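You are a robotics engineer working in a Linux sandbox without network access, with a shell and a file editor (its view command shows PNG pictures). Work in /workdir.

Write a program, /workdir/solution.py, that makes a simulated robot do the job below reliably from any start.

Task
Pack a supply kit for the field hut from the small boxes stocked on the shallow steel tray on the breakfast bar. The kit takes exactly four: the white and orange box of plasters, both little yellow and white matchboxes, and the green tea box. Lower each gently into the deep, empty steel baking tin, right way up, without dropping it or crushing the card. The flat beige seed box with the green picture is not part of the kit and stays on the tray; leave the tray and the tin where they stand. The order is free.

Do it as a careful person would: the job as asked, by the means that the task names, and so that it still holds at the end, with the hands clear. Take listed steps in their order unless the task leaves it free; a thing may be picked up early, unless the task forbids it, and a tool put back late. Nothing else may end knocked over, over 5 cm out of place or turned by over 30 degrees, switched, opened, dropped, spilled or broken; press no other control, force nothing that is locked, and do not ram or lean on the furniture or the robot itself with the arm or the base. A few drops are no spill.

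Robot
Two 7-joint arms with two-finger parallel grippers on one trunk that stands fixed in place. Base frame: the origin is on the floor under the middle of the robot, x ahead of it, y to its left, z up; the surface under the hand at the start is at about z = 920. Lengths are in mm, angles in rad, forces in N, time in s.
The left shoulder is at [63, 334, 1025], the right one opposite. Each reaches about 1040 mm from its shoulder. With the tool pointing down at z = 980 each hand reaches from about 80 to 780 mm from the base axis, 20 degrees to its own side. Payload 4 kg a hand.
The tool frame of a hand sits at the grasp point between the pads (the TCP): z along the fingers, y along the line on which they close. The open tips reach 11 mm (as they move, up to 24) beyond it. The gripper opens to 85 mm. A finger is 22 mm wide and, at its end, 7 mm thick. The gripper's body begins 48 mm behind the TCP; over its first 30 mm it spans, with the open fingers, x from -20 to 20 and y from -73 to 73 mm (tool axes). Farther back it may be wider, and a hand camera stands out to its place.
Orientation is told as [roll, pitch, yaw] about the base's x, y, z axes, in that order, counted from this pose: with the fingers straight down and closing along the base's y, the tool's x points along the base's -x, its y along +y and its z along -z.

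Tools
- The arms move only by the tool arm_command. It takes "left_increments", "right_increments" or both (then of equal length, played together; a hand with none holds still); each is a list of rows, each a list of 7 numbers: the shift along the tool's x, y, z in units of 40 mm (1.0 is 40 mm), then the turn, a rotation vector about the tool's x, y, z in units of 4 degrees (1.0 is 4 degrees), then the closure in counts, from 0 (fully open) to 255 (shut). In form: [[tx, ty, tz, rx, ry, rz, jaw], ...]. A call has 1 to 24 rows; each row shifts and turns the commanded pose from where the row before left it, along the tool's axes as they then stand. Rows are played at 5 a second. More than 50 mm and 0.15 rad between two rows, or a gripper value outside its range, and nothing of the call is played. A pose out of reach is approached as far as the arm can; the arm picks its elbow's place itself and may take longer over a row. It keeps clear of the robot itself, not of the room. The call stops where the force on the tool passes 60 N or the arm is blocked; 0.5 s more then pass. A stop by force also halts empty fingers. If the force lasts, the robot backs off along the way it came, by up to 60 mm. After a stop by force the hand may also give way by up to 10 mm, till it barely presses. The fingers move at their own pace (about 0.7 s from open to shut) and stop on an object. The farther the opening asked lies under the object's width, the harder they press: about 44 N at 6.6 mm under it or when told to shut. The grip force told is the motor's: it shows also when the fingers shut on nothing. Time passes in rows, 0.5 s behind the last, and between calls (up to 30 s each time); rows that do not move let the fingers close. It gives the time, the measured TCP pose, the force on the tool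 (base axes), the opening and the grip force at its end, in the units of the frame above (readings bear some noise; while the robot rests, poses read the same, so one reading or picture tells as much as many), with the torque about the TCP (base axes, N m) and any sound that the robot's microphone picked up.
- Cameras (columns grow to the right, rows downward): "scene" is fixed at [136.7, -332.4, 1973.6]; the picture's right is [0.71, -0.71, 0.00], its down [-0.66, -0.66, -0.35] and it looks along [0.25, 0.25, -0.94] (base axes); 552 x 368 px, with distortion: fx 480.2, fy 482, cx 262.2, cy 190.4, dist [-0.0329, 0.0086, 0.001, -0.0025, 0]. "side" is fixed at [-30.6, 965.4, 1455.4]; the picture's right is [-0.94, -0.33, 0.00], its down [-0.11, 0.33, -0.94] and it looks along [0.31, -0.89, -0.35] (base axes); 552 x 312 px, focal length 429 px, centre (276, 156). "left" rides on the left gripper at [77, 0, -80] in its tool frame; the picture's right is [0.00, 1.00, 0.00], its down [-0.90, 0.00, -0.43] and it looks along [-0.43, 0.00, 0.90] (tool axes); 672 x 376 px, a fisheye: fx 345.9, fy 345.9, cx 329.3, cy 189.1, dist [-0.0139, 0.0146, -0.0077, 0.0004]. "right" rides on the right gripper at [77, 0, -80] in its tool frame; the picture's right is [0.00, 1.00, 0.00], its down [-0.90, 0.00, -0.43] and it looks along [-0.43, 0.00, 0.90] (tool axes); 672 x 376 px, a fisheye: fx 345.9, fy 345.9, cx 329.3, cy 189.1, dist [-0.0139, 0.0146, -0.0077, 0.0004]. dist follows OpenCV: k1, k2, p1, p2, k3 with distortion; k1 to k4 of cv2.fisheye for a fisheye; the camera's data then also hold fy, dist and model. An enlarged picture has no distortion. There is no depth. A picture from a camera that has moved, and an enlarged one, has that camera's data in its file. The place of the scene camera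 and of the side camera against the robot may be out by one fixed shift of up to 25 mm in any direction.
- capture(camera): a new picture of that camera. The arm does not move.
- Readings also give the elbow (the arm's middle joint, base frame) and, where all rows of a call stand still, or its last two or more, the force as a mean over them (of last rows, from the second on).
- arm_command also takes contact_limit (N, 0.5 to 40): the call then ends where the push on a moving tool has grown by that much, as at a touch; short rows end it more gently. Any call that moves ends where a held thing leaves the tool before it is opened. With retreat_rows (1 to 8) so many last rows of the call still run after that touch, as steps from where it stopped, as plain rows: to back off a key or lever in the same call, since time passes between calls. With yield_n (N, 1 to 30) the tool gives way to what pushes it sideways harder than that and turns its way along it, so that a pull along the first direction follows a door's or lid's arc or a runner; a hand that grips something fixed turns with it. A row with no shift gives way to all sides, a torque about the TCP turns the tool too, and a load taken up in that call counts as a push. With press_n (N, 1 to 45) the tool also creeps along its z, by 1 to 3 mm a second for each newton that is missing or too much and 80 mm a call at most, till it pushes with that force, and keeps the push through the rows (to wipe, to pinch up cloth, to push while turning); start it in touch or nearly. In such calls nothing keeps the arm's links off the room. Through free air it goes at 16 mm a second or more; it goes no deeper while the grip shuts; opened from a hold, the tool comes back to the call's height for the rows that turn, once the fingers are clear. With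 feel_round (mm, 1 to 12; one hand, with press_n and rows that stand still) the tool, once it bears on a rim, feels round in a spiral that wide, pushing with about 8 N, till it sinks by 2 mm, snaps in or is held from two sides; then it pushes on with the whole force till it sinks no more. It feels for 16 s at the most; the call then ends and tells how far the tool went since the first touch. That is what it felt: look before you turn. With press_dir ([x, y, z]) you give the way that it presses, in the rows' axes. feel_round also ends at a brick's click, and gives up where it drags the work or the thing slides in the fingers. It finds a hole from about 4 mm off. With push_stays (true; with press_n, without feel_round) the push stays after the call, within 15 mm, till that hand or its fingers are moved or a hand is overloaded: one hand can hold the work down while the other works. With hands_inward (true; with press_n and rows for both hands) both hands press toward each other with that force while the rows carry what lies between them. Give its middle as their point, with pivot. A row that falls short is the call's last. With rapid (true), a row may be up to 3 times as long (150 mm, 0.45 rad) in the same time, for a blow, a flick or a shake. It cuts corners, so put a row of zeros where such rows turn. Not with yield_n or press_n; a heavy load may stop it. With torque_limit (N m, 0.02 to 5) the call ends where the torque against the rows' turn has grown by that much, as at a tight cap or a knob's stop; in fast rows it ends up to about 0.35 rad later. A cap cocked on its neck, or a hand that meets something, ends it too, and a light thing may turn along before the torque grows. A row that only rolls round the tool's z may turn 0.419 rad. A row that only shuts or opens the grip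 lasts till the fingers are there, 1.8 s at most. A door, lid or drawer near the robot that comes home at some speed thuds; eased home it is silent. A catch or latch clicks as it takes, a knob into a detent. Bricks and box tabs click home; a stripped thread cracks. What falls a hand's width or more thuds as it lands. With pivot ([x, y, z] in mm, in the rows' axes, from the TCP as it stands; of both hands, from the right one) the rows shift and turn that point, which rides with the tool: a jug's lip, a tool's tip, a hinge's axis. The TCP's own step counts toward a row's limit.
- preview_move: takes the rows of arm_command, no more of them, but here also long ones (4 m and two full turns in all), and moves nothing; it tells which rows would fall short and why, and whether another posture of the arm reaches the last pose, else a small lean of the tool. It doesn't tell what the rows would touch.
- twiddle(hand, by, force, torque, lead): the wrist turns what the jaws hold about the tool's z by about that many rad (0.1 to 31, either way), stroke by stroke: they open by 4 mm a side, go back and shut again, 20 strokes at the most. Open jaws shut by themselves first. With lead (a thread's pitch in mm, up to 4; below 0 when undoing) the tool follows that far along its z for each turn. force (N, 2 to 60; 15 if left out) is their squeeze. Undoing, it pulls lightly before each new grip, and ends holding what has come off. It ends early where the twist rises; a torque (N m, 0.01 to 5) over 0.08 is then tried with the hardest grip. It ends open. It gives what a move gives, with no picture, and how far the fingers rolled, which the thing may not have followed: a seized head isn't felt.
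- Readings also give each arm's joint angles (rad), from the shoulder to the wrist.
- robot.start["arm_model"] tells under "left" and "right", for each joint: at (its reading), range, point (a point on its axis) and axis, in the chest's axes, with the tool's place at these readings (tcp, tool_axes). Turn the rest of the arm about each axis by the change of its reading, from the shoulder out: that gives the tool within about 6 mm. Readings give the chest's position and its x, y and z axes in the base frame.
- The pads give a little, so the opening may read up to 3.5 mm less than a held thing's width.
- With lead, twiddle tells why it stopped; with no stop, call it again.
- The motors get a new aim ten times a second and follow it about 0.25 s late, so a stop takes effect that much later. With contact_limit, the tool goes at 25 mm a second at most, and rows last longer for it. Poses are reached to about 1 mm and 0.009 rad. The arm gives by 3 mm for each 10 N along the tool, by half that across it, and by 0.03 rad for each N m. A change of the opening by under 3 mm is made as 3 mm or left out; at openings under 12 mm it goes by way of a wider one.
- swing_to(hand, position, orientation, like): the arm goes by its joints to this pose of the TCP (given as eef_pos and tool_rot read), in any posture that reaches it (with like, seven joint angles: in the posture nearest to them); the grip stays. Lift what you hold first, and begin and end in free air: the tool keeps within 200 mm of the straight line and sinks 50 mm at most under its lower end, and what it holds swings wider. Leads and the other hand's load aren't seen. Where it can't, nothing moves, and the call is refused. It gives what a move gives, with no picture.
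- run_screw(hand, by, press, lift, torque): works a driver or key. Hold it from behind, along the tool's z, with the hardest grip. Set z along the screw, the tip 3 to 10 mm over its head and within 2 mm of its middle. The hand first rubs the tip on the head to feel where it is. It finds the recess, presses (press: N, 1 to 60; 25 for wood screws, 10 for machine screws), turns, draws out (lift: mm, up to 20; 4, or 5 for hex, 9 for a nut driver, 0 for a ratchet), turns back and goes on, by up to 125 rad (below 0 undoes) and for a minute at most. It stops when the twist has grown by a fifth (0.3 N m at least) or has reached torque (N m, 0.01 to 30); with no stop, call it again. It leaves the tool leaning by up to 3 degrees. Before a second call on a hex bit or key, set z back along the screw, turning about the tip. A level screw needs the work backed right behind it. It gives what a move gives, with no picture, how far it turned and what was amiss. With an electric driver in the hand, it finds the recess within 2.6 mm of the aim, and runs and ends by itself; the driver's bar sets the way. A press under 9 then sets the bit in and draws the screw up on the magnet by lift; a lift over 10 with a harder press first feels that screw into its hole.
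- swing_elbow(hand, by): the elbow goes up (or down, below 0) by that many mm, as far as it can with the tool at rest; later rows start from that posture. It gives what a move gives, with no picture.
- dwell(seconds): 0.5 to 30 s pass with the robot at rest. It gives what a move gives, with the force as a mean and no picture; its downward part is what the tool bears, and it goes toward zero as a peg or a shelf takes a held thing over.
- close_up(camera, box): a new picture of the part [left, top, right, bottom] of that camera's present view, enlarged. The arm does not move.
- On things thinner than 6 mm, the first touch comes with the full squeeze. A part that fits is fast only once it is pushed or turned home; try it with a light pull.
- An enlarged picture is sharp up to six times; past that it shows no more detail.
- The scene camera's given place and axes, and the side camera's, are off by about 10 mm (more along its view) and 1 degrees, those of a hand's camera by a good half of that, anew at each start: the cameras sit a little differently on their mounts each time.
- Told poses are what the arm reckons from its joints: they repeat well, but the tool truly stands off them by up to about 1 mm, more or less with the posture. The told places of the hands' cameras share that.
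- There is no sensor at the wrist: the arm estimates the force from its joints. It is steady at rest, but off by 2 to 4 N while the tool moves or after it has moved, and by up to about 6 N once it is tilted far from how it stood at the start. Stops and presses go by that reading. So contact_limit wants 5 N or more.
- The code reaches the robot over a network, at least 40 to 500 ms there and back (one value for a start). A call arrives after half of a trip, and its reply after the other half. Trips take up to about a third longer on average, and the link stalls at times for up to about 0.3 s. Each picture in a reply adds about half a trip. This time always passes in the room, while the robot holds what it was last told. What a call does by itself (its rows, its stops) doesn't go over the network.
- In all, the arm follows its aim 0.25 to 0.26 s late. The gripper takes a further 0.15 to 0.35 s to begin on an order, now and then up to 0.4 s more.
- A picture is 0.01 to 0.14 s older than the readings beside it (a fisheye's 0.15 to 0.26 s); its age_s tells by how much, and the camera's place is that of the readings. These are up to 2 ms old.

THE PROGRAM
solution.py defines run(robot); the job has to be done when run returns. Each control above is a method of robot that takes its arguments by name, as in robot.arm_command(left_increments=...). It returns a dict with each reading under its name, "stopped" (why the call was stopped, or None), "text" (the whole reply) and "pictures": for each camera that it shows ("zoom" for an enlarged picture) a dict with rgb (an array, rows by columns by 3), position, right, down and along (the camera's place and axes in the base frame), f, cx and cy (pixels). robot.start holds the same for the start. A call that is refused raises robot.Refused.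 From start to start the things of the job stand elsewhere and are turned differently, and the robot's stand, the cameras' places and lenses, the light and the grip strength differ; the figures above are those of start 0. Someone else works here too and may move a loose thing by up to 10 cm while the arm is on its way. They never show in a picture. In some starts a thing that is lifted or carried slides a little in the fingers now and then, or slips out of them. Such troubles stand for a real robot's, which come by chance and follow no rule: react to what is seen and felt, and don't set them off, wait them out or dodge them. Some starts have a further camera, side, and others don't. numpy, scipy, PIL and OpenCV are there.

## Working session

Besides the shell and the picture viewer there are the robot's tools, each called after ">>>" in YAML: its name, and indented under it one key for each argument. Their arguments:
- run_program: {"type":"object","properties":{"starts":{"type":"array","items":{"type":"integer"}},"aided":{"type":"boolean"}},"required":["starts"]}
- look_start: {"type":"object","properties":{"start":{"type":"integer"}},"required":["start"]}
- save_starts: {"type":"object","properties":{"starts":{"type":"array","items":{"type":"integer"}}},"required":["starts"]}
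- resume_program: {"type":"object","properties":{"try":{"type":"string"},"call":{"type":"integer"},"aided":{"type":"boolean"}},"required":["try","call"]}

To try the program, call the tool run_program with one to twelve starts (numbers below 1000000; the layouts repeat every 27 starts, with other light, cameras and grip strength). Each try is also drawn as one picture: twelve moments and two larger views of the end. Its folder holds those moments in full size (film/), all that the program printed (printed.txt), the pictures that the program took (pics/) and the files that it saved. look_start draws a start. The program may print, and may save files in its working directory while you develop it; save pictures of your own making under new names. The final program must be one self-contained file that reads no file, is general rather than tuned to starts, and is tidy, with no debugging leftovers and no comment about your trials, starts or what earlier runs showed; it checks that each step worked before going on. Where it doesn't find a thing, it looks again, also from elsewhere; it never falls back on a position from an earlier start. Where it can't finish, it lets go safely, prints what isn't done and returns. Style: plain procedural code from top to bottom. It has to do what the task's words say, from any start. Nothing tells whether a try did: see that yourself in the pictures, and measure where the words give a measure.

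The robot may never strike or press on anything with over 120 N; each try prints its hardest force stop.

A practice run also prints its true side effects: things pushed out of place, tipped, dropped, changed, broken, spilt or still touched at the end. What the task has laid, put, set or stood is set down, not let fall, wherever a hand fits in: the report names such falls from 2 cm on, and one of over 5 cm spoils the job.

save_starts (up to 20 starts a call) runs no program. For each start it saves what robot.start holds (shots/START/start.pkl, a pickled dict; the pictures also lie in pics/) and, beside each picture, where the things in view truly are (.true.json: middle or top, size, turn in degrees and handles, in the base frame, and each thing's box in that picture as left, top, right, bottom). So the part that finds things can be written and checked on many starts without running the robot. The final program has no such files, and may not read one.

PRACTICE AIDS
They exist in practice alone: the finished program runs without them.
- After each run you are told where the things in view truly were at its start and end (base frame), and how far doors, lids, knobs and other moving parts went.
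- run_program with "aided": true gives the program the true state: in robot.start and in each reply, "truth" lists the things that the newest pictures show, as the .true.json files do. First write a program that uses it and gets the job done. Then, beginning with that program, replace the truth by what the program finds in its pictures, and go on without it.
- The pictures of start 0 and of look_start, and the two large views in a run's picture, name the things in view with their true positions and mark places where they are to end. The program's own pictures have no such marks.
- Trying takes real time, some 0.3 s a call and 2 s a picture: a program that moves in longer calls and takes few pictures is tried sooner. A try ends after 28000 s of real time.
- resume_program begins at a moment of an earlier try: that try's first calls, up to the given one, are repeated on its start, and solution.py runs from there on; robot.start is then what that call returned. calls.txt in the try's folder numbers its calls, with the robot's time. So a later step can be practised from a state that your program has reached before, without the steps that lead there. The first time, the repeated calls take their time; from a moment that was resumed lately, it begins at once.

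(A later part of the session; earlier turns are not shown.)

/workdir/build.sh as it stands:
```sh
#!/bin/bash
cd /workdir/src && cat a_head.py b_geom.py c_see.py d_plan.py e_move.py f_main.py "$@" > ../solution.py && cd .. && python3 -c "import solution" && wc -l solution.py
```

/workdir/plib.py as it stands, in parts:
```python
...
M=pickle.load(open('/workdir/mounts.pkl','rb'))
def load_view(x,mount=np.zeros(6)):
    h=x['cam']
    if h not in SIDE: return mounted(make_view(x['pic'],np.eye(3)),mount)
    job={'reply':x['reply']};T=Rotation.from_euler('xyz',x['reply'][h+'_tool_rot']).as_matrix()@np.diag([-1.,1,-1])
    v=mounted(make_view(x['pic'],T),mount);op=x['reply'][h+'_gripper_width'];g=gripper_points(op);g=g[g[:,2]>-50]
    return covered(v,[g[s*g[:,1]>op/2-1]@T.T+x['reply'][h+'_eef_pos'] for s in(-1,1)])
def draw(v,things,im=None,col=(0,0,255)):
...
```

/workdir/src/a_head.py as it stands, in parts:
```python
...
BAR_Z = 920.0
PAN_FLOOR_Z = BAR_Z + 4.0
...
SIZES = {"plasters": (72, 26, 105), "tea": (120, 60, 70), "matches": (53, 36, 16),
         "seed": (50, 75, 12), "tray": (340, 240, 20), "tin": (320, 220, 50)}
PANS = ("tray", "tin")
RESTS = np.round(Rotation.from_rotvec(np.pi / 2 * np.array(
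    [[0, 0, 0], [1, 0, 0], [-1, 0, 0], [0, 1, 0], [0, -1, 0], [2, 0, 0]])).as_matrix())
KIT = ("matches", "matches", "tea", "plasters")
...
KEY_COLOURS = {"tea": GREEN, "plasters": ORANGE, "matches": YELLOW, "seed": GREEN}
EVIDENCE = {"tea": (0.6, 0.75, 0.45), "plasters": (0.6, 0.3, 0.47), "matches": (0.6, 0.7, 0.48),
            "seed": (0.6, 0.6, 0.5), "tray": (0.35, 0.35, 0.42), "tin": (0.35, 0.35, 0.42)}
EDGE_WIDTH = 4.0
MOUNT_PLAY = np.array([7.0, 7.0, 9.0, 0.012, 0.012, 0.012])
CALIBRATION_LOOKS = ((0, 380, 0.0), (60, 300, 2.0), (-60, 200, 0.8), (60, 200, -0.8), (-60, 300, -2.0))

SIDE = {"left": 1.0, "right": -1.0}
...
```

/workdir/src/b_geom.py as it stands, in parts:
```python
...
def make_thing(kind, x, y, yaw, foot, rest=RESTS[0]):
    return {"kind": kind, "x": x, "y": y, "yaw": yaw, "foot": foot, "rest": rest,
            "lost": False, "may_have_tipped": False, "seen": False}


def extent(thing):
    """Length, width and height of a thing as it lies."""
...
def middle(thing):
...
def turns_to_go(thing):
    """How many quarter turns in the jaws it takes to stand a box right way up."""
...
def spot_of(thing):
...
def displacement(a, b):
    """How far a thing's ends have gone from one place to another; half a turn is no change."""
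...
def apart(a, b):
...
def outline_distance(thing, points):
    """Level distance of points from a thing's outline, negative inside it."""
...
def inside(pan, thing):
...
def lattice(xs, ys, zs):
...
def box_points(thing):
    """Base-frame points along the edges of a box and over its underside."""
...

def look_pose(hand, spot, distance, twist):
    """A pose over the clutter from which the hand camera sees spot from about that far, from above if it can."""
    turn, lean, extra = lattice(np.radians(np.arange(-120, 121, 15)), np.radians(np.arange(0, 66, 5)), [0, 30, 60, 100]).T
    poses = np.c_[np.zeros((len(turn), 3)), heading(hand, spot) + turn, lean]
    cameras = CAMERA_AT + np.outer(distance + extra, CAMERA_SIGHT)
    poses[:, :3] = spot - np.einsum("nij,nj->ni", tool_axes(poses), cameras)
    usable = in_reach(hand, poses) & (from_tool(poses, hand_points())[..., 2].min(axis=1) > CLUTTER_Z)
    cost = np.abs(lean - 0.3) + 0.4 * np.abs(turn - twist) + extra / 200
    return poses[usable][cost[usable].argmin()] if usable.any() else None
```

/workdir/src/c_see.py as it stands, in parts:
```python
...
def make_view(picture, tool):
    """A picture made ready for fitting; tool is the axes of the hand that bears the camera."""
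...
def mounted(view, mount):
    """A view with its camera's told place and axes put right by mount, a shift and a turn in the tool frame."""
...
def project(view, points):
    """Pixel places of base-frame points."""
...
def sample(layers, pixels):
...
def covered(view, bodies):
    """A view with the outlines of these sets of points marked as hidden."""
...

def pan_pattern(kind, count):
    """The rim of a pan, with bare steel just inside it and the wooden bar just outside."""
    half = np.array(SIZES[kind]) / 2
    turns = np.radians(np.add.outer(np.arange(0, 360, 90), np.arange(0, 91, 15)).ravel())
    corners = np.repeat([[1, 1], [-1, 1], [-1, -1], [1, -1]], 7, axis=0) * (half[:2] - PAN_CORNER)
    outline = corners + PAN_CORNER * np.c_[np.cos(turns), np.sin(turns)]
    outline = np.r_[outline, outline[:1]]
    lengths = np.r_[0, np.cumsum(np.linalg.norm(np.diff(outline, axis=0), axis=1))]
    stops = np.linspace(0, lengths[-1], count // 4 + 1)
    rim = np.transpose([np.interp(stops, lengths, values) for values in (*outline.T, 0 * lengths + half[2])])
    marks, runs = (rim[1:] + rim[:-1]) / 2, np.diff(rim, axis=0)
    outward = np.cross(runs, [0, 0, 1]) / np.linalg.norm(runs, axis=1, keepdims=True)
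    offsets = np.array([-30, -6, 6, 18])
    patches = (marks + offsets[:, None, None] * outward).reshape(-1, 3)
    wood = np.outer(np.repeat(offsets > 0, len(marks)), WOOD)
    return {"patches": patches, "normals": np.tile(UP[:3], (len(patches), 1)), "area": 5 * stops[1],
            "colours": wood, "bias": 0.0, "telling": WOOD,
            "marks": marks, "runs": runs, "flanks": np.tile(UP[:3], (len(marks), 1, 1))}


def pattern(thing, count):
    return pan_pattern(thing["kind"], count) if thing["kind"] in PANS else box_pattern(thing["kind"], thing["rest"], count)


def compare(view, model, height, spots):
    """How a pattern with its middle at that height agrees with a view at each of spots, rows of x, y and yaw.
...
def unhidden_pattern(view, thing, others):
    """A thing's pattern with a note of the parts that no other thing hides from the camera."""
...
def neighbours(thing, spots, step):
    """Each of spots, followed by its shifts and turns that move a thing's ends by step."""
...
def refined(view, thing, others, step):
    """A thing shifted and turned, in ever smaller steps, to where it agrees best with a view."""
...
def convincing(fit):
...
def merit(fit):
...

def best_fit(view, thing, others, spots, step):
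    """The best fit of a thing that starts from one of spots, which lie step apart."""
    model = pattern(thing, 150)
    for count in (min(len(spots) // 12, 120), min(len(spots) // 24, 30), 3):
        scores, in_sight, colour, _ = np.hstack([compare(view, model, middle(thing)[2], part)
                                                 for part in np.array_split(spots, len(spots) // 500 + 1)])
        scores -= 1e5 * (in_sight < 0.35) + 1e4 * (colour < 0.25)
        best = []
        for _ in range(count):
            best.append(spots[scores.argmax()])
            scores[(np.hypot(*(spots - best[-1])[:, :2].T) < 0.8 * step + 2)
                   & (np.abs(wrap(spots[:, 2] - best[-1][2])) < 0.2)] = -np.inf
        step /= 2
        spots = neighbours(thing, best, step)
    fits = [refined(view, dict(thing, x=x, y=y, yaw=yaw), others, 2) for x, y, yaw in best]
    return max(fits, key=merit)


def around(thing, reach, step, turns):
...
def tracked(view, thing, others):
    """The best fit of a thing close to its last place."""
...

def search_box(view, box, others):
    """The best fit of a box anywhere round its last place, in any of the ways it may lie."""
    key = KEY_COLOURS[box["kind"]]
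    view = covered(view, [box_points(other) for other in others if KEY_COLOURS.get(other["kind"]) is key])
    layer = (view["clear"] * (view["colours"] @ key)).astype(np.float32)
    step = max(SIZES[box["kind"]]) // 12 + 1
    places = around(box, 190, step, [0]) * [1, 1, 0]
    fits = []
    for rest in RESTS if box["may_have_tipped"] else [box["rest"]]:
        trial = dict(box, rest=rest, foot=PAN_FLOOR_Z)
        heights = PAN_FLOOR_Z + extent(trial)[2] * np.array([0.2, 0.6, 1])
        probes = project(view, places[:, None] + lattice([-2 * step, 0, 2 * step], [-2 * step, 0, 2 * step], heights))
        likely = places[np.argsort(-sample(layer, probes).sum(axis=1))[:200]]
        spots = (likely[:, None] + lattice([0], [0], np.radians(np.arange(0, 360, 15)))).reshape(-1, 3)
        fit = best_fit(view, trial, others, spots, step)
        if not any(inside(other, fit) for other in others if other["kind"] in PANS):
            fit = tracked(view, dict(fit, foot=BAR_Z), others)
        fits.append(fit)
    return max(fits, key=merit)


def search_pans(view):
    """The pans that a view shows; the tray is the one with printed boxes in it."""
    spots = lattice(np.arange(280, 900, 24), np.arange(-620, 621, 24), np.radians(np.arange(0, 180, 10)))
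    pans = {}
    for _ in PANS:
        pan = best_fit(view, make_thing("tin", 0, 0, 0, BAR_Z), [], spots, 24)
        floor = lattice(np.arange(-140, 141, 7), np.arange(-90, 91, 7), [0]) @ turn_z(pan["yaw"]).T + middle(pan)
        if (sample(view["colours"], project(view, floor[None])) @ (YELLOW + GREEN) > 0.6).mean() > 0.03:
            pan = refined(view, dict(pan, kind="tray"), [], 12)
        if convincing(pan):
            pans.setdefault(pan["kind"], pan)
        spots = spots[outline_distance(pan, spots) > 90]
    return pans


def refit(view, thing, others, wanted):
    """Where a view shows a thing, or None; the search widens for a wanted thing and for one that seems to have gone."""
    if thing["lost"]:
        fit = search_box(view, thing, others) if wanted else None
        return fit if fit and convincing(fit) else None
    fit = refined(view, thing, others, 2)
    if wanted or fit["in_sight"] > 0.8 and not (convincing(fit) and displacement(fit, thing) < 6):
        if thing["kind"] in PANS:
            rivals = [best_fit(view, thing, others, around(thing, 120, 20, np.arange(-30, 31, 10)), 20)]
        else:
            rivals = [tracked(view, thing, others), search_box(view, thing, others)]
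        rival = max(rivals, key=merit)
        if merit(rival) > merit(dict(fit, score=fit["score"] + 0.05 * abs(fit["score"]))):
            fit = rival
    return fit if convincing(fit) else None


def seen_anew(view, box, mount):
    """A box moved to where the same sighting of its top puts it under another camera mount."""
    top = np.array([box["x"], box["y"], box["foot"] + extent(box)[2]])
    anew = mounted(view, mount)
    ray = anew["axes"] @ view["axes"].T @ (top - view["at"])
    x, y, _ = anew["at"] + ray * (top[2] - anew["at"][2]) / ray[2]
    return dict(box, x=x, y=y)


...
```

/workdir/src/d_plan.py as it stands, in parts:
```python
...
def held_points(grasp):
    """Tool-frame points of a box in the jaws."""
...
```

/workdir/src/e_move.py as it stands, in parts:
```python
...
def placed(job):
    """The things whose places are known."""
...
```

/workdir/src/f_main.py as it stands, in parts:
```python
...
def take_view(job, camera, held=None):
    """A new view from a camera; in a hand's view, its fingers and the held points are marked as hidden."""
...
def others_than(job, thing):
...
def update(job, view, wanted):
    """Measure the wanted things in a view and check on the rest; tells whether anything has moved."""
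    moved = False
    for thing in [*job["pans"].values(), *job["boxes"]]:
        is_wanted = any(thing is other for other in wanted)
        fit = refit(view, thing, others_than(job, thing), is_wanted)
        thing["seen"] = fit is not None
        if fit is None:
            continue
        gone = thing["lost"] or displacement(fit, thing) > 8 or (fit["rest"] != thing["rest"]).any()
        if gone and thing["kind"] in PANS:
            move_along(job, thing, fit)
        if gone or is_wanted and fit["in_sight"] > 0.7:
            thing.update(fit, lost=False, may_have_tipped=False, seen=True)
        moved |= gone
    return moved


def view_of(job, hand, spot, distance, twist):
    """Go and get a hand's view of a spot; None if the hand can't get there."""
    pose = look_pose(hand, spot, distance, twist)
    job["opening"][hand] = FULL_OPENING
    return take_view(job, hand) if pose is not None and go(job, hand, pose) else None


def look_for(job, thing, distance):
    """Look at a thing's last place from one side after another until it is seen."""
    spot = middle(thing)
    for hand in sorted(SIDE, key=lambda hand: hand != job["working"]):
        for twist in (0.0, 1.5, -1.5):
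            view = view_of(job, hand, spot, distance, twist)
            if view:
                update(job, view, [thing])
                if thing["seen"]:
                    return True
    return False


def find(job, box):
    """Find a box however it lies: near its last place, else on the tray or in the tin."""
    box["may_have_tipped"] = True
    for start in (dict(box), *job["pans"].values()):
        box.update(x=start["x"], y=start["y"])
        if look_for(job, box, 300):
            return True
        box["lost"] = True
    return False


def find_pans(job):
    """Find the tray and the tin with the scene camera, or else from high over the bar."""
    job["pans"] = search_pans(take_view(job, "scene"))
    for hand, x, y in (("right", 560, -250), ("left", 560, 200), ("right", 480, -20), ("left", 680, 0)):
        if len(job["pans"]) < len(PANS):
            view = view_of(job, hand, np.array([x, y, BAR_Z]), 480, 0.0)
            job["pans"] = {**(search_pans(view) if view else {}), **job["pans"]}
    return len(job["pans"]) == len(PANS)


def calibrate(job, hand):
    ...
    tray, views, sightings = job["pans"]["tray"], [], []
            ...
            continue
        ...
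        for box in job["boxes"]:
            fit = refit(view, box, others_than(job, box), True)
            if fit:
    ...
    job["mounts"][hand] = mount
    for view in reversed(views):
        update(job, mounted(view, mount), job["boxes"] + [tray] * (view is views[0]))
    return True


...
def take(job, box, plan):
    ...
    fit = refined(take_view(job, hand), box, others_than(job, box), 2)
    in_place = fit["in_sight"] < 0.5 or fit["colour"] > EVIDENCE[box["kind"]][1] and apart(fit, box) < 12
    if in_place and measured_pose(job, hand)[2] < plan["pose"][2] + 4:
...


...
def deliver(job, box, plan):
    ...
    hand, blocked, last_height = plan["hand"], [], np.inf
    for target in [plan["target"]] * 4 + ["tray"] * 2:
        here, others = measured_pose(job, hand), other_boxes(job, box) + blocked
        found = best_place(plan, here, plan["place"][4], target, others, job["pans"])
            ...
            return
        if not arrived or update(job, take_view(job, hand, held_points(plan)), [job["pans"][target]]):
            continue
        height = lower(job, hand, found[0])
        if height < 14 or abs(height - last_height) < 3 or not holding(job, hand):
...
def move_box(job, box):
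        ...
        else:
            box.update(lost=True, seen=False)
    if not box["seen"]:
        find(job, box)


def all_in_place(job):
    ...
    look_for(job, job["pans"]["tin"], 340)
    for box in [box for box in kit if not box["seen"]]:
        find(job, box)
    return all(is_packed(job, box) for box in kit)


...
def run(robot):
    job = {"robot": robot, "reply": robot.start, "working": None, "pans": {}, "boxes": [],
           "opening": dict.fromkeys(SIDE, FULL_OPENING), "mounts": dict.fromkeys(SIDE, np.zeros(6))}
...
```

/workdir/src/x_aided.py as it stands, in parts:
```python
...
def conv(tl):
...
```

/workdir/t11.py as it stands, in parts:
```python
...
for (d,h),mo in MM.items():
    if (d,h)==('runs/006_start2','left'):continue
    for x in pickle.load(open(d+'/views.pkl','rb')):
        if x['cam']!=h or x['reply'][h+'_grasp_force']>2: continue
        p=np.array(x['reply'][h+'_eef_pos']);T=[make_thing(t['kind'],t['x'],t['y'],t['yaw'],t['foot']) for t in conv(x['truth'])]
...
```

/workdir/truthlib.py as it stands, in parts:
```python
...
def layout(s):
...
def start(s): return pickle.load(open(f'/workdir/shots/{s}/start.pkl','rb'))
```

View /workdir/v/a.png

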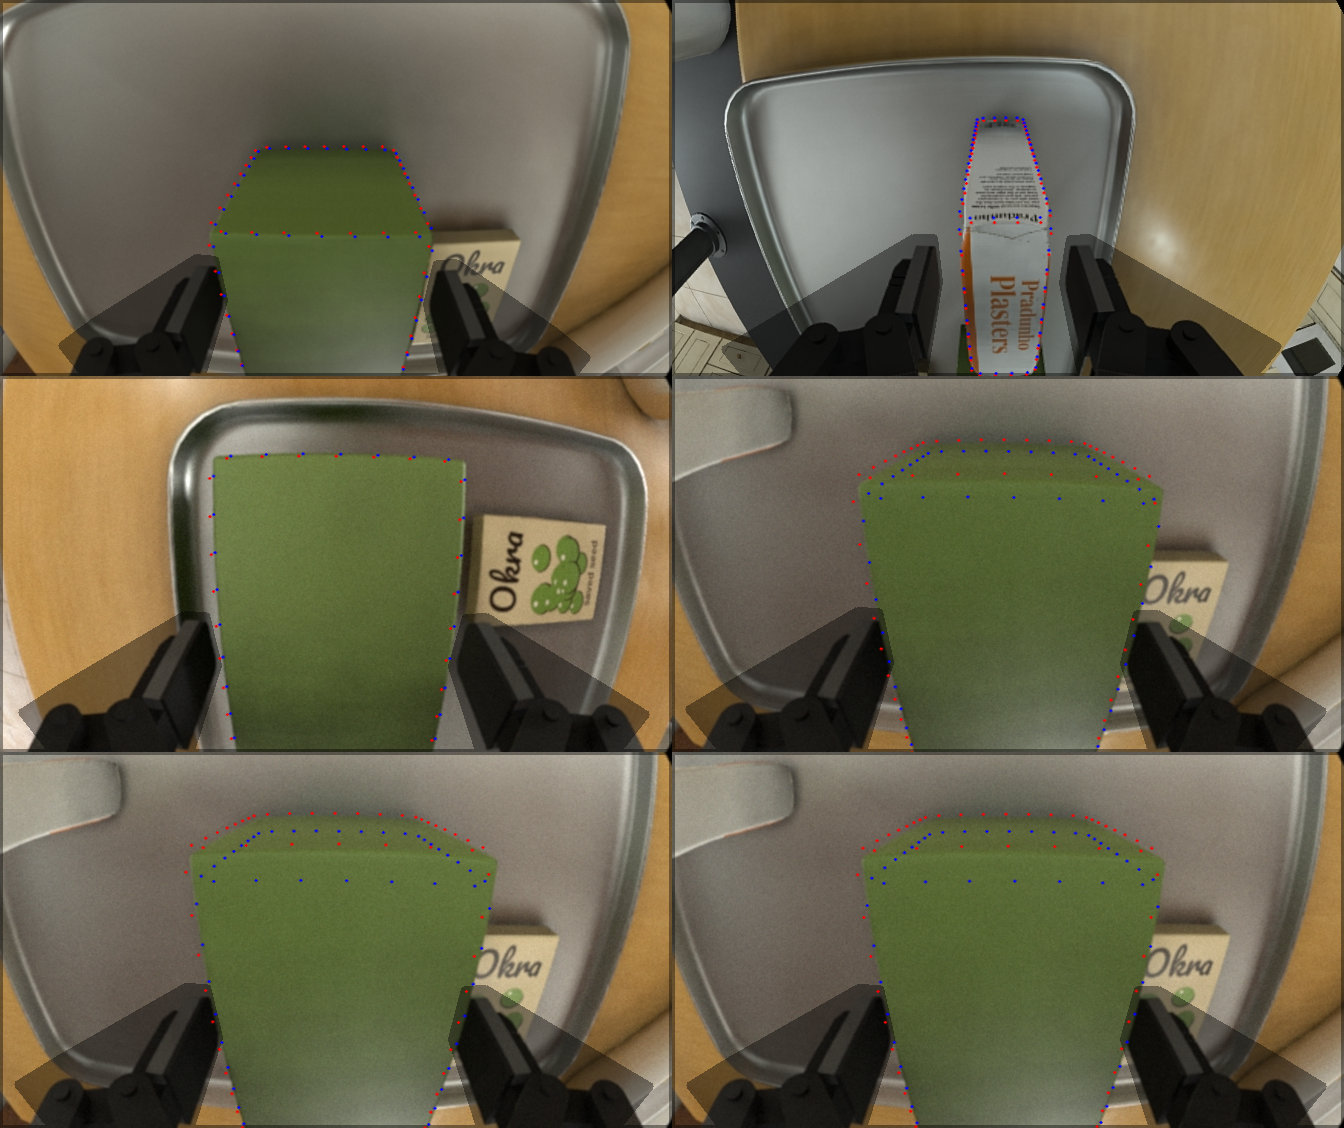

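```bash
cd /workdir && cat > t10.py <<'EOF'
from plib import *
import re,plib
D=[]
for (d,h),mo in M.items():
    if (d,h)==('runs/006_start2','left'):continue
    s=int(re.search(r'start(\d+)',d).group(1));T={t['kind']:make_thing(t['kind'],t['x'],t['y'],t['yaw'],920) for t in layout(s%27) if t['kind'] in PANS}
    for x in pickle.load(open(d+'/views.pkl','rb')):
        if x['cam']==h and x['reply'][h+'_grasp_force']<2 and x['reply'][h+'_eef_pos'][2]>1060: D.append((load_view(x,mo),T,[make_thing(t['kind'],t['x'],t['y'],t['yaw'],t['foot']) for t in conv(x['truth']) if t['kind'] not in PANS]))
src=open('src/c_see.py').read();src=src[src.index('def pan_pattern'):src.index('def pattern(')]
rng=np.random.default_rng(0)
for kind,opts in (('tray',[(0,0),(-4,-2),(-6,0),(-2,-2)]),('tin',[(0,0)])):
    S0=SIZES[kind]
    use=[(v,T[kind],O) for v,T,O in D if compare(v,pattern(T[kind],500),middle(T[kind])[2],spot_of(T[kind])[None])[1][0]>.6]
    for offs in ('[-30, -6, 6, 18]','[-20, -3, 3, 14]','[-24, -8, -2, 2, 8, 18]'):
        exec(src.replace('[-30, -6, 6, 18]',offs),plib.__dict__)
        for ds,dh in opts:
            SIZES[kind]=(S0[0]+ds,S0[1]+ds,S0[2]+dh)
            F=[refined(v,dict(t,x=t['x']+rng.normal()*3,y=t['y']+rng.normal()*3),O,4) for v,t,O in use]
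            e=np.array([displacement(f,u[1]) for f,u in zip(F,use)])
            print(kind,len(use),offs,ds,dh,np.percentile(e,[50,90,100]).round(1),'outline',np.percentile([f['outline'] for f in F],[0,10,50]).round(2),'colour',np.percentile([f['colour'] for f in F],[0,10,50]).round(2))
    SIZES[kind]=S0
EOF
OMP_NUM_THREADS=1 python3 t10.py
```

```text
tray 63 [-30, -6, 6, 18] 0 0 [3.1 4.7 6.5] outline [0.56 0.6  0.69] colour [0.48 0.64 0.97]
tray 63 [-30, -6, 6, 18] -4 -2 [2.1 4.  7.2] outline [0.66 0.7  0.74] colour [0.49 0.64 0.95]
tray 63 [-30, -6, 6, 18] -6 0 [2.6 6.3 7.6] outline [0.63 0.71 0.75] colour [0.49 0.64 0.94]
tray 63 [-30, -6, 6, 18] -2 -2 [ 2.5  3.8 11.3] outline [0.64 0.69 0.76] colour [0.51 0.63 0.95]
tray 63 [-20, -3, 3, 14] 0 0 [1.7 3.  9.8] outline [0.52 0.58 0.65] colour [0.48 0.64 0.95]
tray 63 [-20, -3, 3, 14] -4 -2 [3.2 5.2 6.1] outline [0.61 0.68 0.73] colour [0.4  0.61 0.78]
tray 63 [-20, -3, 3, 14] -6 0 [4.7 6.2 8.1] outline [0.57 0.68 0.74] colour [0.38 0.63 0.77]
tray 63 [-20, -3, 3, 14] -2 -2 [2.1 3.6 4.8] outline [0.57 0.66 0.72] colour [0.47 0.64 0.86]
tray 63 [-24, -8, -2, 2, 8, 18] 0 0 [1.3 2.8 9.3] outline [0.47 0.55 0.64] colour [0.49 0.63 0.93]
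tray 63 [-24, -8, -2, 2, 8, 18] -4 -2 [3.9 5.5 7.6] outline [0.52 0.6  0.71] colour [0.4  0.62 0.8 ]
tray 63 [-24, -8, -2, 2, 8, 18] -6 0 [ 4.6  6.7 10.7] outline [0.53 0.6  0.72] colour [0.41 0.62 0.8 ]
tray 63 [-24, -8, -2, 2, 8, 18] -2 -2 [ 2.7  4.  11. ] outline [0.56 0.64 0.73] colour [0.45 0.63 0.85]
tin 66 [-30, -6, 6, 18] 0 0 [1.4 3.1 5.2] outline [0.61 0.71 0.79] colour [0.59 0.73 0.96]
tin 66 [-20, -3, 3, 14] 0 0 [1.2 2.  2.6] outline [0.68 0.72 0.78] colour [0.58 0.74 0.95]
tin 66 [-24, -8, -2, 2, 8, 18] 0 0 [1.1 2.1 2.6] outline [0.68 0.71 0.78] colour [0.57 0.74 0.94]
```

```bash
cd /workdir && sed -i 's/offsets = np.array(\[-30, -6, 6, 18\])/offsets = np.array([-26, -8, -2, 2, 8, 18])/' src/c_see.py && cat > t12.py <<'EOF'
import os;os.environ['OMP_NUM_THREADS']='1'
from plib import *
import re
from multiprocessing import Pool
def one(a):
    if isinstance(a,int): s=a;pic=start(s)['pictures']['scene']
    else: s=int(re.search(r'start(\d+)',a).group(1));pic=pickle.load(open(a,'rb'))[0]['pic']
    v=mounted(make_view(pic,np.eye(3)),np.zeros(6));P=search_pans(v);T={t['kind']:t for t in layout(s%27)}
    return a,[(k,round(displacement(P[k],T[k])),round(P[k]['in_sight'],2),round(P[k]['colour'],2),round(P[k]['outline'],2)) if k in P else None for k in PANS]
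if __name__=='__main__':
    t=time.time()
    R=Pool(2).map(one,sorted(glob.glob('runs/00[678]*/views.pkl'))+list(range(40)),1)
    for a,r in R:
        if None in r or max(x[1] for x in r)>40: print(a,r)
    A=np.array([x[1:] for a,r in R for x in r if x]);print(len(R),np.percentile(A,[0,5,50,100],axis=0),time.time()-t)
EOF
python3 t12.py
```

```text
runs/006_start3/views.pkl [('tray', 38, np.float64(0.88), np.float64(0.71), np.float64(0.65)), ('tin', 41, np.float64(1.0), np.float64(0.61), np.float64(0.65))]
3 [('tray', 38, np.float64(0.88), np.float64(0.72), np.float64(0.66)), ('tin', 42, np.float64(1.0), np.float64(0.59), np.float64(0.6))]
28 [('tray', 10, np.float64(1.0), np.float64(0.7), np.float64(0.61)), None]
64 [[ 2.    0.73  0.42  0.44]
 [ 9.3   0.94  0.5   0.53]
 [22.    1.    0.67  0.65]
 [42.    1.    0.95  0.8 ]] 83.94416570663452
```

```bash
cd /workdir && python3 - <<'EOF'
p='src/c_see.py';s=open(p).read()
old=s[s.index("def refit("):s.index("def seen_anew(")]
new='''def refit_box(view, box, others, wanted):
    """Where a view shows a box, or None; the search widens for a wanted box and for one that seems to have gone."""
    if box["lost"]:
        fit = search_box(view, box, others) if wanted else None
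        return fit if fit and convincing(fit) else None
    fit = refined(view, box, others, 2)
    if wanted or fit["in_sight"] > 0.8 and not (convincing(fit) and displacement(fit, box) < 6):
        fit = preferred(fit, max(tracked(view, box, others), search_box(view, box, others), key=merit))
    return fit if convincing(fit) else None


def refit_pan(view, pan, others, wanted):
    """Where a view shows a pan, or None; it takes a sight of most of its rim to place it anew."""
    fit = refined(view, pan, others, 2)
    in_place = convincing(fit) and displacement(fit, pan) < PAN_PLAY
    if wanted or fit["in_sight"] > 0.5 and not in_place:
        fit = preferred(fit, best_fit(view, pan, others, around(pan, 120, 20, np.arange(-30, 31, 10)), 20))
        if convincing(fit) and fit["in_sight"] > GOOD_SIGHT:
            return fit
    return dict(pan, in_sight=0.0) if in_place else None


'''
s=s.replace(old,new)
s=s.replace('''def best_fit(view''','''def preferred(fit, rival):
    """The rival of a fit if it is clearly better, else the fit."""
    return rival if merit(rival) > merit(dict(fit, score=fit["score"] + 0.05 * abs(fit["score"]))) else fit


def best_fit(view''')
open(p,'w').write(s)
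p='src/a_head.py';s=open(p).read()
s=s.replace("EDGE_WIDTH = 4.0\n","EDGE_WIDTH = 4.0\nGOOD_SIGHT = 0.7\nBOX_PLAY, PAN_PLAY = 8.0, 15.0\n")
open(p,'w').write(s)
EOF
cat > t13.py <<'EOF'
import os;os.environ['OMP_NUM_THREADS']='1'
from plib import *
import re
from multiprocessing import Pool
MM=dict(M);MM['runs/008_start0','right']=M['runs/005_start0','right'];MM.pop(('runs/006_start2','left'))
def one(a):
    d,h=a;mo=MM[a];out=[];rng=np.random.default_rng(len(d))
    s=int(re.search(r'start(\d+)',d).group(1));tin=[make_thing(t['kind'],t['x'],t['y'],t['yaw'],920) for t in layout(s%27) if t['kind']=='tin'][0]
    for x in pickle.load(open(d+'/views.pkl','rb')):
        if x['cam']!=h or x['reply'][h+'_grasp_force']<2:continue
        p=np.array(x['reply'][h+'_eef_pos']);T=[make_thing(t['kind'],t['x'],t['y'],t['yaw'],t['foot']) for t in conv(x['truth']) if t['kind'] not in PANS]
        H=[t for t in T if t['foot']>935]
        if not H or outline_distance(tin,p)>0:continue
        v=covered(load_view(x,mo),[box_points(H[0])]);O=[t for t in T if t is not H[0]]
        f=refined(v,tin,O,2);r=refit_pan(v,tin,O,False);w=refit_pan(v,tin,O,True);res=''
        for _ in range(6):
            an,dd=rng.uniform(0,7),rng.uniform(30,100);u=dict(tin,x=tin['x']+dd*np.cos(an),y=tin['y']+dd*np.sin(an));q=refit_pan(v,u,O,False)
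            res+='?' if q is None else 'F' if apart(q,tin)<8 else '.' if apart(q,u)<1 else 'X'
        out.append(f"{d[5:]} {x['n']} {H[0]['kind'][:3]} z{p[2]:.0f} v{f['in_sight']:.2f} c{f['colour']:.2f} o{f['outline']:.2f} d{displacement(f,tin):.0f} | {r and round(apart(r,tin))} {w and round(apart(w,tin))} {res}")
    return out
if __name__=='__main__':
    for o in Pool(2).map(one,list(MM),1):
        for l in o:print(l)
EOF
python3 t13.py | sort -s -k3,3
```

```text
005_start0 56 mat z979 v0.56 c0.76 o0.57 d3 | 0 0 ??????
005_start0 75 mat z977 v0.25 c0.65 o0.74 d3 | None None ??????
005_start1 81 mat z985 v0.24 c0.79 o0.80 d4 | None None ??????
005_start1 60 mat z978 v0.28 c0.95 o0.57 d2 | None None ??????
006_start12 57 mat z1020 v0.34 c1.00 o0.80 d1 | None None ??????
006_start12 76 mat z1054 v0.39 c0.99 o0.75 d2 | 0 0 ??????
006_start20 55 mat z1021 v0.57 c0.81 o0.60 d0 | 0 0 ??????
006_start20 74 mat z1020 v0.53 c0.96 o0.79 d2 | 0 0 ????.?
006_start6 80 mat z1050 v0.33 c0.98 o0.65 d4 | None None ??????
006_start6 61 mat z1051 v0.40 c0.96 o0.83 d5 | 0 0 ?..???
006_start9 54 mat z1028 v0.36 c1.00 o0.70 d5 | 0 0 ???.??
006_start9 74 mat z1084 v0.54 c0.92 o0.77 d1 | 0 0 ..????
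007_start27 17 mat z1016 v0.32 c0.85 o0.72 d4 | None None ??????
007_start27 36 mat z1051 v0.63 c0.98 o0.78 d2 | 0 0 ??????
007_start30 18 mat z1016 v0.51 c0.72 o0.74 d2 | 0 0 ??????
007_start30 35 mat z1024 v0.65 c0.93 o0.82 d1 | 0 0 ??????
007_start31 17 mat z1049 v0.50 c0.99 o0.77 d1 | 0 0 ??????
007_start31 34 mat z1052 v0.40 c1.00 o0.84 d5 | 0 0 ???.??
007_start34 19 mat z1041 v0.52 c0.99 o0.77 d1 | 0 0 ????.?
007_start35 19 mat z1036 v0.44 c0.70 o0.73 d1 | 0 0 ??????
007_start35 36 mat z1051 v0.66 c0.98 o0.78 d1 | 0 0 ??.???
007_start38 19 mat z1019 v0.53 c1.00 o0.77 d1 | 0 0 ??????
007_start38 37 mat z1023 v0.60 c0.95 o0.81 d1 | 0 0 ???.??
007_start40 18 mat z1046 v0.38 c0.97 o0.70 d4 | 0 0 ???.??
007_start40 37 mat z1050 v0.34 c0.98 o0.67 d4 | None None ???.??
007_start41 19 mat z1049 v0.45 c0.98 o0.76 d3 | 0 0 .?????
007_start41 38 mat z1048 v0.55 c0.60 o0.73 d2 | 0 0 ??????
007_start44 17 mat z1018 v0.40 c0.96 o0.74 d3 | 0 0 ??.???
007_start44 35 mat z1024 v0.34 c0.98 o0.71 d2 | None None ???.??
007_start49 21 mat z1019 v0.43 c0.59 o0.72 d5 | 0 0 ??.???
007_start49 39 mat z1020 v0.36 c1.00 o0.76 d2 | 0 0 ??????
007_start52 26 mat z1053 v0.39 c1.00 o0.52 d1 | 0 0 ??????
007_start52 48 mat z1052 v0.43 c0.74 o0.74 d3 | 0 0 ??.???
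008_start0 43 mat z1017 v0.40 c0.77 o0.73 d2 | 0 0 ??????
008_start0 64 mat z1016 v0.50 c0.79 o0.72 d1 | 0 0 ??????
005_start0 18 pla z1047 v0.39 c0.52 o0.73 d3 | 0 0 .?????
005_start1 18 pla z1048 v0.60 c0.60 o0.75 d1 | 0 0 ??????
006_start12 20 pla z1112 v0.00 c0.57 o0.83 d4 | None None ??????
006_start20 19 pla z1118 v0.61 c0.72 o0.81 d5 | 0 0 ??.??.
006_start6 20 pla z1118 v0.44 c0.86 o0.77 d1 | 0 0 ??.???
006_start9 18 pla z1117 v0.48 c0.97 o0.80 d0 | 0 0 ??????
007_start27 73 pla z1125 v0.61 c0.71 o0.78 d1 | 0 0 ????.?
007_start35 73 pla z1088 v0.55 c0.94 o0.77 d1 | 0 0 ??????
007_start40 73 pla z1090 v0.36 c0.98 o0.77 d2 | 0 0 .?.???
007_start41 75 pla z1087 v0.42 c0.34 o0.80 d5 | None None ??????
007_start49 74 pla z1088 v0.39 c0.95 o0.71 d3 | 0 0 ??????
007_start52 84 pla z1130 v0.43 c1.00 o0.84 d2 | 0 0 ??????
008_start0 82 pla z1122 v0.63 c0.71 o0.79 d1 | 0 0 ??????
005_start0 37 tea z1009 v0.32 c0.70 o0.67 d3 | None None ??????
005_start1 38 tea z1007 v0.32 c0.26 o0.72 d4 | None None ??????
006_start12 39 tea z1049 v0.31 c1.00 o0.76 d1 | None None ??????
006_start20 37 tea z1048 v0.32 c0.76 o0.69 d5 | None None ??????
006_start6 38 tea z1108 v0.60 c0.93 o0.74 d1 | 0 0 ??????
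006_start9 36 tea z1050 v0.47 c0.97 o0.78 d1 | 0 0 ??????
007_start27 54 tea z1048 v0.59 c0.96 o0.76 d2 | 0 0 ??????
007_start30 54 tea z1049 v0.51 c0.92 o0.76 d1 | 0 0 ?.????
007_start31 51 tea z1050 v0.55 c0.91 o0.75 d0 | 0 0 ??????
007_start34 60 tea z1050 v0.55 c0.96 o0.79 d2 | 0 0 ???.??
007_start35 54 tea z1049 v0.52 c0.79 o0.72 d2 | 0 0 ??????
007_start38 71 tea z1049 v0.56 c0.96 o0.81 d1 | 0 0 ??????
007_start40 55 tea z1050 v0.27 c0.72 o0.73 d2 | None None ??????
007_start41 57 tea z1048 v0.49 c0.61 o0.60 d3 | 0 0 ??????
007_start44 52 tea z1048 v0.46 c0.70 o0.74 d4 | 0 0 ??????
007_start49 56 tea z1048 v0.36 c0.89 o0.68 d2 | 0 0 ??????
007_start52 66 tea z1050 v0.36 c0.92 o0.42 d2 | 0 0 ??????
```

```bash
cd /workdir && python3 - <<'EOF'
def sub(p,old,new):
    s=open(p).read();assert s.count(old)==1,(p,old,s.count(old));open(p,'w').write(s.replace(old,new))
sub('src/c_see.py','    return dict(pan, in_sight=0.0) if in_place else None','    return fit if in_place else None')
sub('src/c_see.py','''        fit = preferred(fit, best_fit(view, pan, others, around(pan, 120, 20, np.arange(-30, 31, 10)), 20))
        if convincing(fit) and fit["in_sight"] > GOOD_SIGHT:
            return fit
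''','''        best = preferred(fit, best_fit(view, pan, others, around(pan, 120, 20, np.arange(-30, 31, 10)), 20))
        if convincing(best) and best["in_sight"] > GOOD_SIGHT:
            return best
''')
sub('src/a_head.py','"tray": (0.35, 0.35, 0.42), "tin": (0.35, 0.35, 0.42)','"tray": (0.2, 0.3, 0.4), "tin": (0.2, 0.3, 0.4)')
sub('src/d_plan.py','gap > 7','gap > 4')
f='src/f_main.py'
sub(f,'''        fit = refit(view, thing, others_than(job, thing), is_wanted)
''','''        refit, leeway = (refit_pan, PAN_PLAY) if thing["kind"] in PANS else (refit_box, BOX_PLAY)
        fit = refit(view, thing, others_than(job, thing), is_wanted)
''')
sub(f,'displacement(fit, thing) > 8 or','displacement(fit, thing) > leeway or')
sub(f,'is_wanted and fit["in_sight"] > 0.7:','is_wanted and fit["in_sight"] > GOOD_SIGHT:')
sub(f,'fit = refit(view, box, others_than(job, box), True)','fit = refit_box(view, box, others_than(job, box), True)')
sub(f,'''    for view in reversed(views):
        update(job, mounted(view, mount), job["boxes"] + [tray] * (view is views[0]))
''','''    for view in views:
        update(job, mounted(view, mount), job["boxes"] + [tray] * (view is views[0]))
''')
sub(f,'''    box["may_have_tipped"] = True
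    for start in (dict(box), *job["pans"].values()):
        box.update(x=start["x"], y=start["y"])
        if look_for(job, box, 300):
            return True
        box["lost"] = True
''','''    for start in (dict(box), dict(box), *job["pans"].values()):
        box.update(x=start["x"], y=start["y"])
        if look_for(job, box, 300):
            return True
        box.update(lost=True, may_have_tipped=True)
''')
sub(f,'''fit["colour"] > EVIDENCE[box["kind"]][1] and apart(fit, box) < 12''','''fit["colour"] > 0.75 * EVIDENCE[box["kind"]][1] and apart(fit, box) < 15''')
sub(f,'''    for target in [plan["target"]] * 4 + ["tray"] * 2:
        here,''','''    targets = [plan["target"]] * 4 + ["tray"] * 2
    while targets:
        target = targets.pop(0)
        here,''')
sub(f,'''        if not arrived or update(job, take_view(job, hand, held_points(plan)), [job["pans"][target]]):
            continue
''','''        if not arrived or update(job, take_view(job, hand, held_points(plan)), []):
            continue
        if target == "tin" and not (job["pans"]["tin"]["seen"] or job["tin_checked"]):
            targets = ["tray"] * 2  # An empty hand sees better where the tin has gone.
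            continue
''')
sub(f,'''            box.update(lost=True, seen=False)
    if not box["seen"]:
        find(job, box)
''','''            box.update(lost=True, seen=False, may_have_tipped=True)
    if not box["seen"]:
        find(job, box)
    if plan:
        job["tin_checked"] = not job["pans"]["tin"]["seen"] and look_for(job, job["pans"]["tin"], 340)
''')
sub(f,'"working": None, "pans"','"working": None, "tin_checked": False, "pans"')
EOF
cat > t14.py <<'EOF'
import os;os.environ['OMP_NUM_THREADS']='1'
from plib import *
from multiprocessing import Pool
MM=dict(M);MM['runs/008_start0','right']=M['runs/005_start0','right'];MM['runs/008_start30','right']=M['runs/007_start30','right'];MM.pop(('runs/006_start2','left'))
def one(a):
    d,h=a;mo=MM[a];out=[]
    for x in pickle.load(open(d+'/views.pkl','rb')):
        if x['cam']!=h or x['reply'][h+'_grasp_force']>2 or x['reply'][h+'_eef_pos'][2]<1090:continue
        v=load_view(x,mo);T=[make_thing(t['kind'],t['x'],t['y'],t['yaw'],t['foot']) for t in conv(x['truth'])]
        for t in T:
            if t['kind'] not in KIT:continue
            O=[u for u in T if u is not t]
            if np.linalg.norm(project(v,middle(t))-[330,170])>130 or not 200<np.linalg.norm(v['at']-middle(t))<380:continue
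            F=[search_box(v,dict(t,rest=r,x=t['x']+20),O) for r in RESTS]
            out.append((d,x['n'],t['kind'],[(turns_to_go(f),convincing(f),f['score'],apart(f,t),f['colour'],f['outline']) for f in F]))
    return out
if __name__=='__main__':
    t0=time.time();R=sum(Pool(2).map(one,list(MM),1),[]);pickle.dump(R,open('v/rests.pkl','wb'));print(len(R),time.time()-t0)
EOF
timeout 570 python3 t14.py
```

```text
240 564.5826630592346
```

```bash
cd /workdir && cat > t14s.py <<'EOF'
import pickle,numpy as np
R=pickle.load(open('v/rests.pkl','rb'))
for kind in ('tea','plasters','matches'):
    rows=[r for r in R if r[2]==kind];bad=0;none=0;rel=[]
    for d,n,k,F in rows:
        m=[(f[1],f[2]-.04*f[0]*abs(f[2])) for f in F];b=max(range(6),key=lambda i:m[i])
        if not F[b][1]: none+=1;continue
        if F[0][1]: rel.append([(f[2]-F[0][2])/abs(F[0][2]) if f[1] else -1 for f in F[1:]])
        if b or F[b][3]>8: bad+=1;print('  ',d[5:],n,k,'best',b,[(int(f[1]),round(f[2]),round(f[3])) for f in F])
    print(kind,len(rows),'wrong',bad,'none',none,'rel max',np.max(rel,axis=0).round(2),'median',np.median(rel,axis=0).round(2))
EOF
python3 t14s.py
```

```text
   007_start27 80 tea best 0 [(1, 5271, 13), (1, 5339, 17), (1, 2516, 17), (0, 1131, 8), (0, 1072, 13), (1, 5249, 14)]
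   007_start35 61 tea best 1 [(0, 3730, 11), (1, 4054, 18), (1, 721, 18), (0, 1555, 3), (0, 1556, 2), (0, 3704, 11)]
   007_start40 62 tea best 1 [(0, 3632, 12), (1, 3791, 19), (1, 509, 19), (0, 1407, 6), (0, 1398, 2), (0, 3584, 12)]
tea 79 wrong 3 none 2 rel max [ 0.01 -0.52 -0.38 -0.36  0.01] median [-0.33 -1.   -1.   -1.   -0.  ]
   006_start11 34 plasters best 4 [(1, 199, 2), (0, -1987, 34), (0, 29, 142), (1, 250, 10), (1, 256, 11), (1, 210, 2)]
   006_start9 25 plasters best 5 [(0, -25, 11), (0, -275, 79), (0, -518, 66), (0, 173, 26), (0, 168, 26), (1, 149, 24)]
   007_start35 65 plasters best 3 [(1, 200, 8), (0, -1797, 38), (0, -168, 250), (1, 332, 3), (1, 328, 10), (0, 275, 1)]
   007_start52 75 plasters best 4 [(1, 232, 2), (0, -57, 260), (0, -2088, 47), (1, 309, 15), (1, 368, 10), (1, 263, 2)]
   008_start0 28 plasters best 4 [(0, 141, 25), (0, -75, 57), (0, -142, 56), (1, 122, 6), (1, 133, 6), (0, 81, 1)]
plasters 48 wrong 5 none 3 rel max [-1.   -1.    0.66  0.64  0.13] median [-1. -1. -1. -1. -1.]
matches 113 wrong 0 none 16 rel max [-0.36 -0.38 -0.46 -0.49 -1.  ] median [-1. -1. -1. -1. -1.]
```

```bash
cd /workdir && python3 - <<'EOF'
def sub(p,old,new):
    s=open(p).read();assert s.count(old)==1,(p,old,s.count(old));open(p,'w').write(s.replace(old,new))
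def cut(p,a,b,new):
    s=open(p).read();i=s.index(a);j=s.index(b,i);open(p,'w').write(s[:i]+new+s[j:])
cut('src/c_see.py','def search_box(','def search_pans(','''def search_box(view, box, others):
    """The best fit of a box anywhere round its last place."""
    key, box = KEY_COLOURS[box["kind"]], dict(box, foot=PAN_FLOOR_Z)
    view = covered(view, [box_points(other) for other in others if KEY_COLOURS.get(other["kind"]) is key])
    layer = (view["clear"] * (view["colours"] @ key)).astype(np.float32)
    step = max(SIZES[box["kind"]]) // 12 + 1
    places = around(box, 190, step, [0]) * [1, 1, 0]
    offsets, heights = [-2 * step, 0, 2 * step], PAN_FLOOR_Z + extent(box)[2] * np.array([0.2, 0.6, 1])
    probes = project(view, places[:, None] + lattice(offsets, offsets, heights))
    likely = places[np.argsort(-sample(layer, probes).sum(axis=1))[:200]]
    spots = (likely[:, None] + lattice([0], [0], np.radians(np.arange(0, 360, 15)))).reshape(-1, 3)
    fit = best_fit(view, box, others, spots, step)
    if any(inside(other, fit) for other in others if other["kind"] in PANS):
        return fit
    return tracked(view, dict(fit, foot=BAR_Z), others)


def search_fallen(views, box, others):
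    """The fit of a box, lying in any way round its last place, that agrees best with all of several views."""
    fits = [search_box(view, dict(box, rest=rest), others) for rest in RESTS for view in views]
    for fit in fits:
        height, spots = middle(fit)[2], neighbours(fit, spot_of(fit), 1.5)
        fit["score"] = sum(compare(view, unhidden_pattern(view, fit, others), height, spots)[0].max()
                           for view in views)
    return max(fits, key=merit)


''')
sub('src/b_geom.py','''    return {"kind": kind, "x": x, "y": y, "yaw": yaw, "foot": foot, "rest": rest,
            "lost": False, "may_have_tipped": False, "seen": False}''','''    return {"kind": kind, "x": x, "y": y, "yaw": yaw, "foot": foot, "rest": rest, "lost": False, "seen": False}''')
sub('src/b_geom.py','''def look_pose(hand, spot, distance, twist):
    """A pose over the clutter from which the hand camera sees spot from about that far, from above if it can."""''','''def look_pose(hand, spot, distance, twist, slant):
    """A pose over the clutter whose camera sees spot from about that far, that way round and that far off plumb."""''')
sub('src/b_geom.py','np.abs(lean - 0.3)','np.abs(lean - 0.3 - slant)')
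f='src/f_main.py'
sub(f,'thing.update(fit, lost=False, may_have_tipped=False, seen=True)','thing.update(fit, lost=False, seen=True)')
sub(f,'''def view_of(job, hand, spot, distance, twist):''','''def view_of(job, hand, spot, distance, twist, slant=0.0):''')
sub(f,'look_pose(hand, spot, distance, twist)','look_pose(hand, spot, distance, twist, slant)')
cut(f,'def look_for(','def find_pans(','''def hands(job):
    return sorted(SIDE, key=lambda hand: hand != job["working"])


def look_for(job, thing, distance):
    """Look at a thing's last place from one side after another until it is seen."""
    for hand in hands(job):
        for twist in TWISTS:
            view = view_of(job, hand, middle(thing), distance, twist)
            if view:
                update(job, view, [thing])
                if thing["seen"]:
                    return True
    return False


def find(job, box):
    """Find a box however it lies: near its last place, else on the tray or in the tin."""
    box.update(lost=True, seen=False)
    for start in (box, *job["pans"].values()):
        guess = dict(box, x=start["x"], y=start["y"])
        for hand in hands(job):
            views = [view_of(job, hand, middle(guess), 320, twist, slant) for twist, slant in SIDE_LOOKS]
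            views = [view for view in views if view]
            fit = search_fallen(views, guess, placed(job)) if views else None
            if fit and convincing(fit):
                box.update(fit, lost=False, seen=True)
                return True
    return False


''')
sub(f,'''            box.update(lost=True, seen=False, may_have_tipped=True)
    if not box["seen"]:
        find(job, box)
''','''            find(job, box)
    if not (box["lost"] or box["seen"] or look_for(job, box, 300)):
        find(job, box)
''')
sub(f,'''    for box in [box for box in kit if not box["seen"]]:
        find(job, box)
''','''    for box in [box for box in kit if not box["seen"]]:
        if not look_for(job, box, 300):
            find(job, box)
''')
sub('src/a_head.py','CALIBRATION_LOOKS =','TWISTS = (0.0, 1.5, -1.5)\nSIDE_LOOKS = ((1.6, 0.5), (0.0, 0.5), (0.0, -0.3), (-1.6, 0.5))\nCALIBRATION_LOOKS =')
EOF
./build.sh z_dev.py
```

```text
1222 solution.py
```

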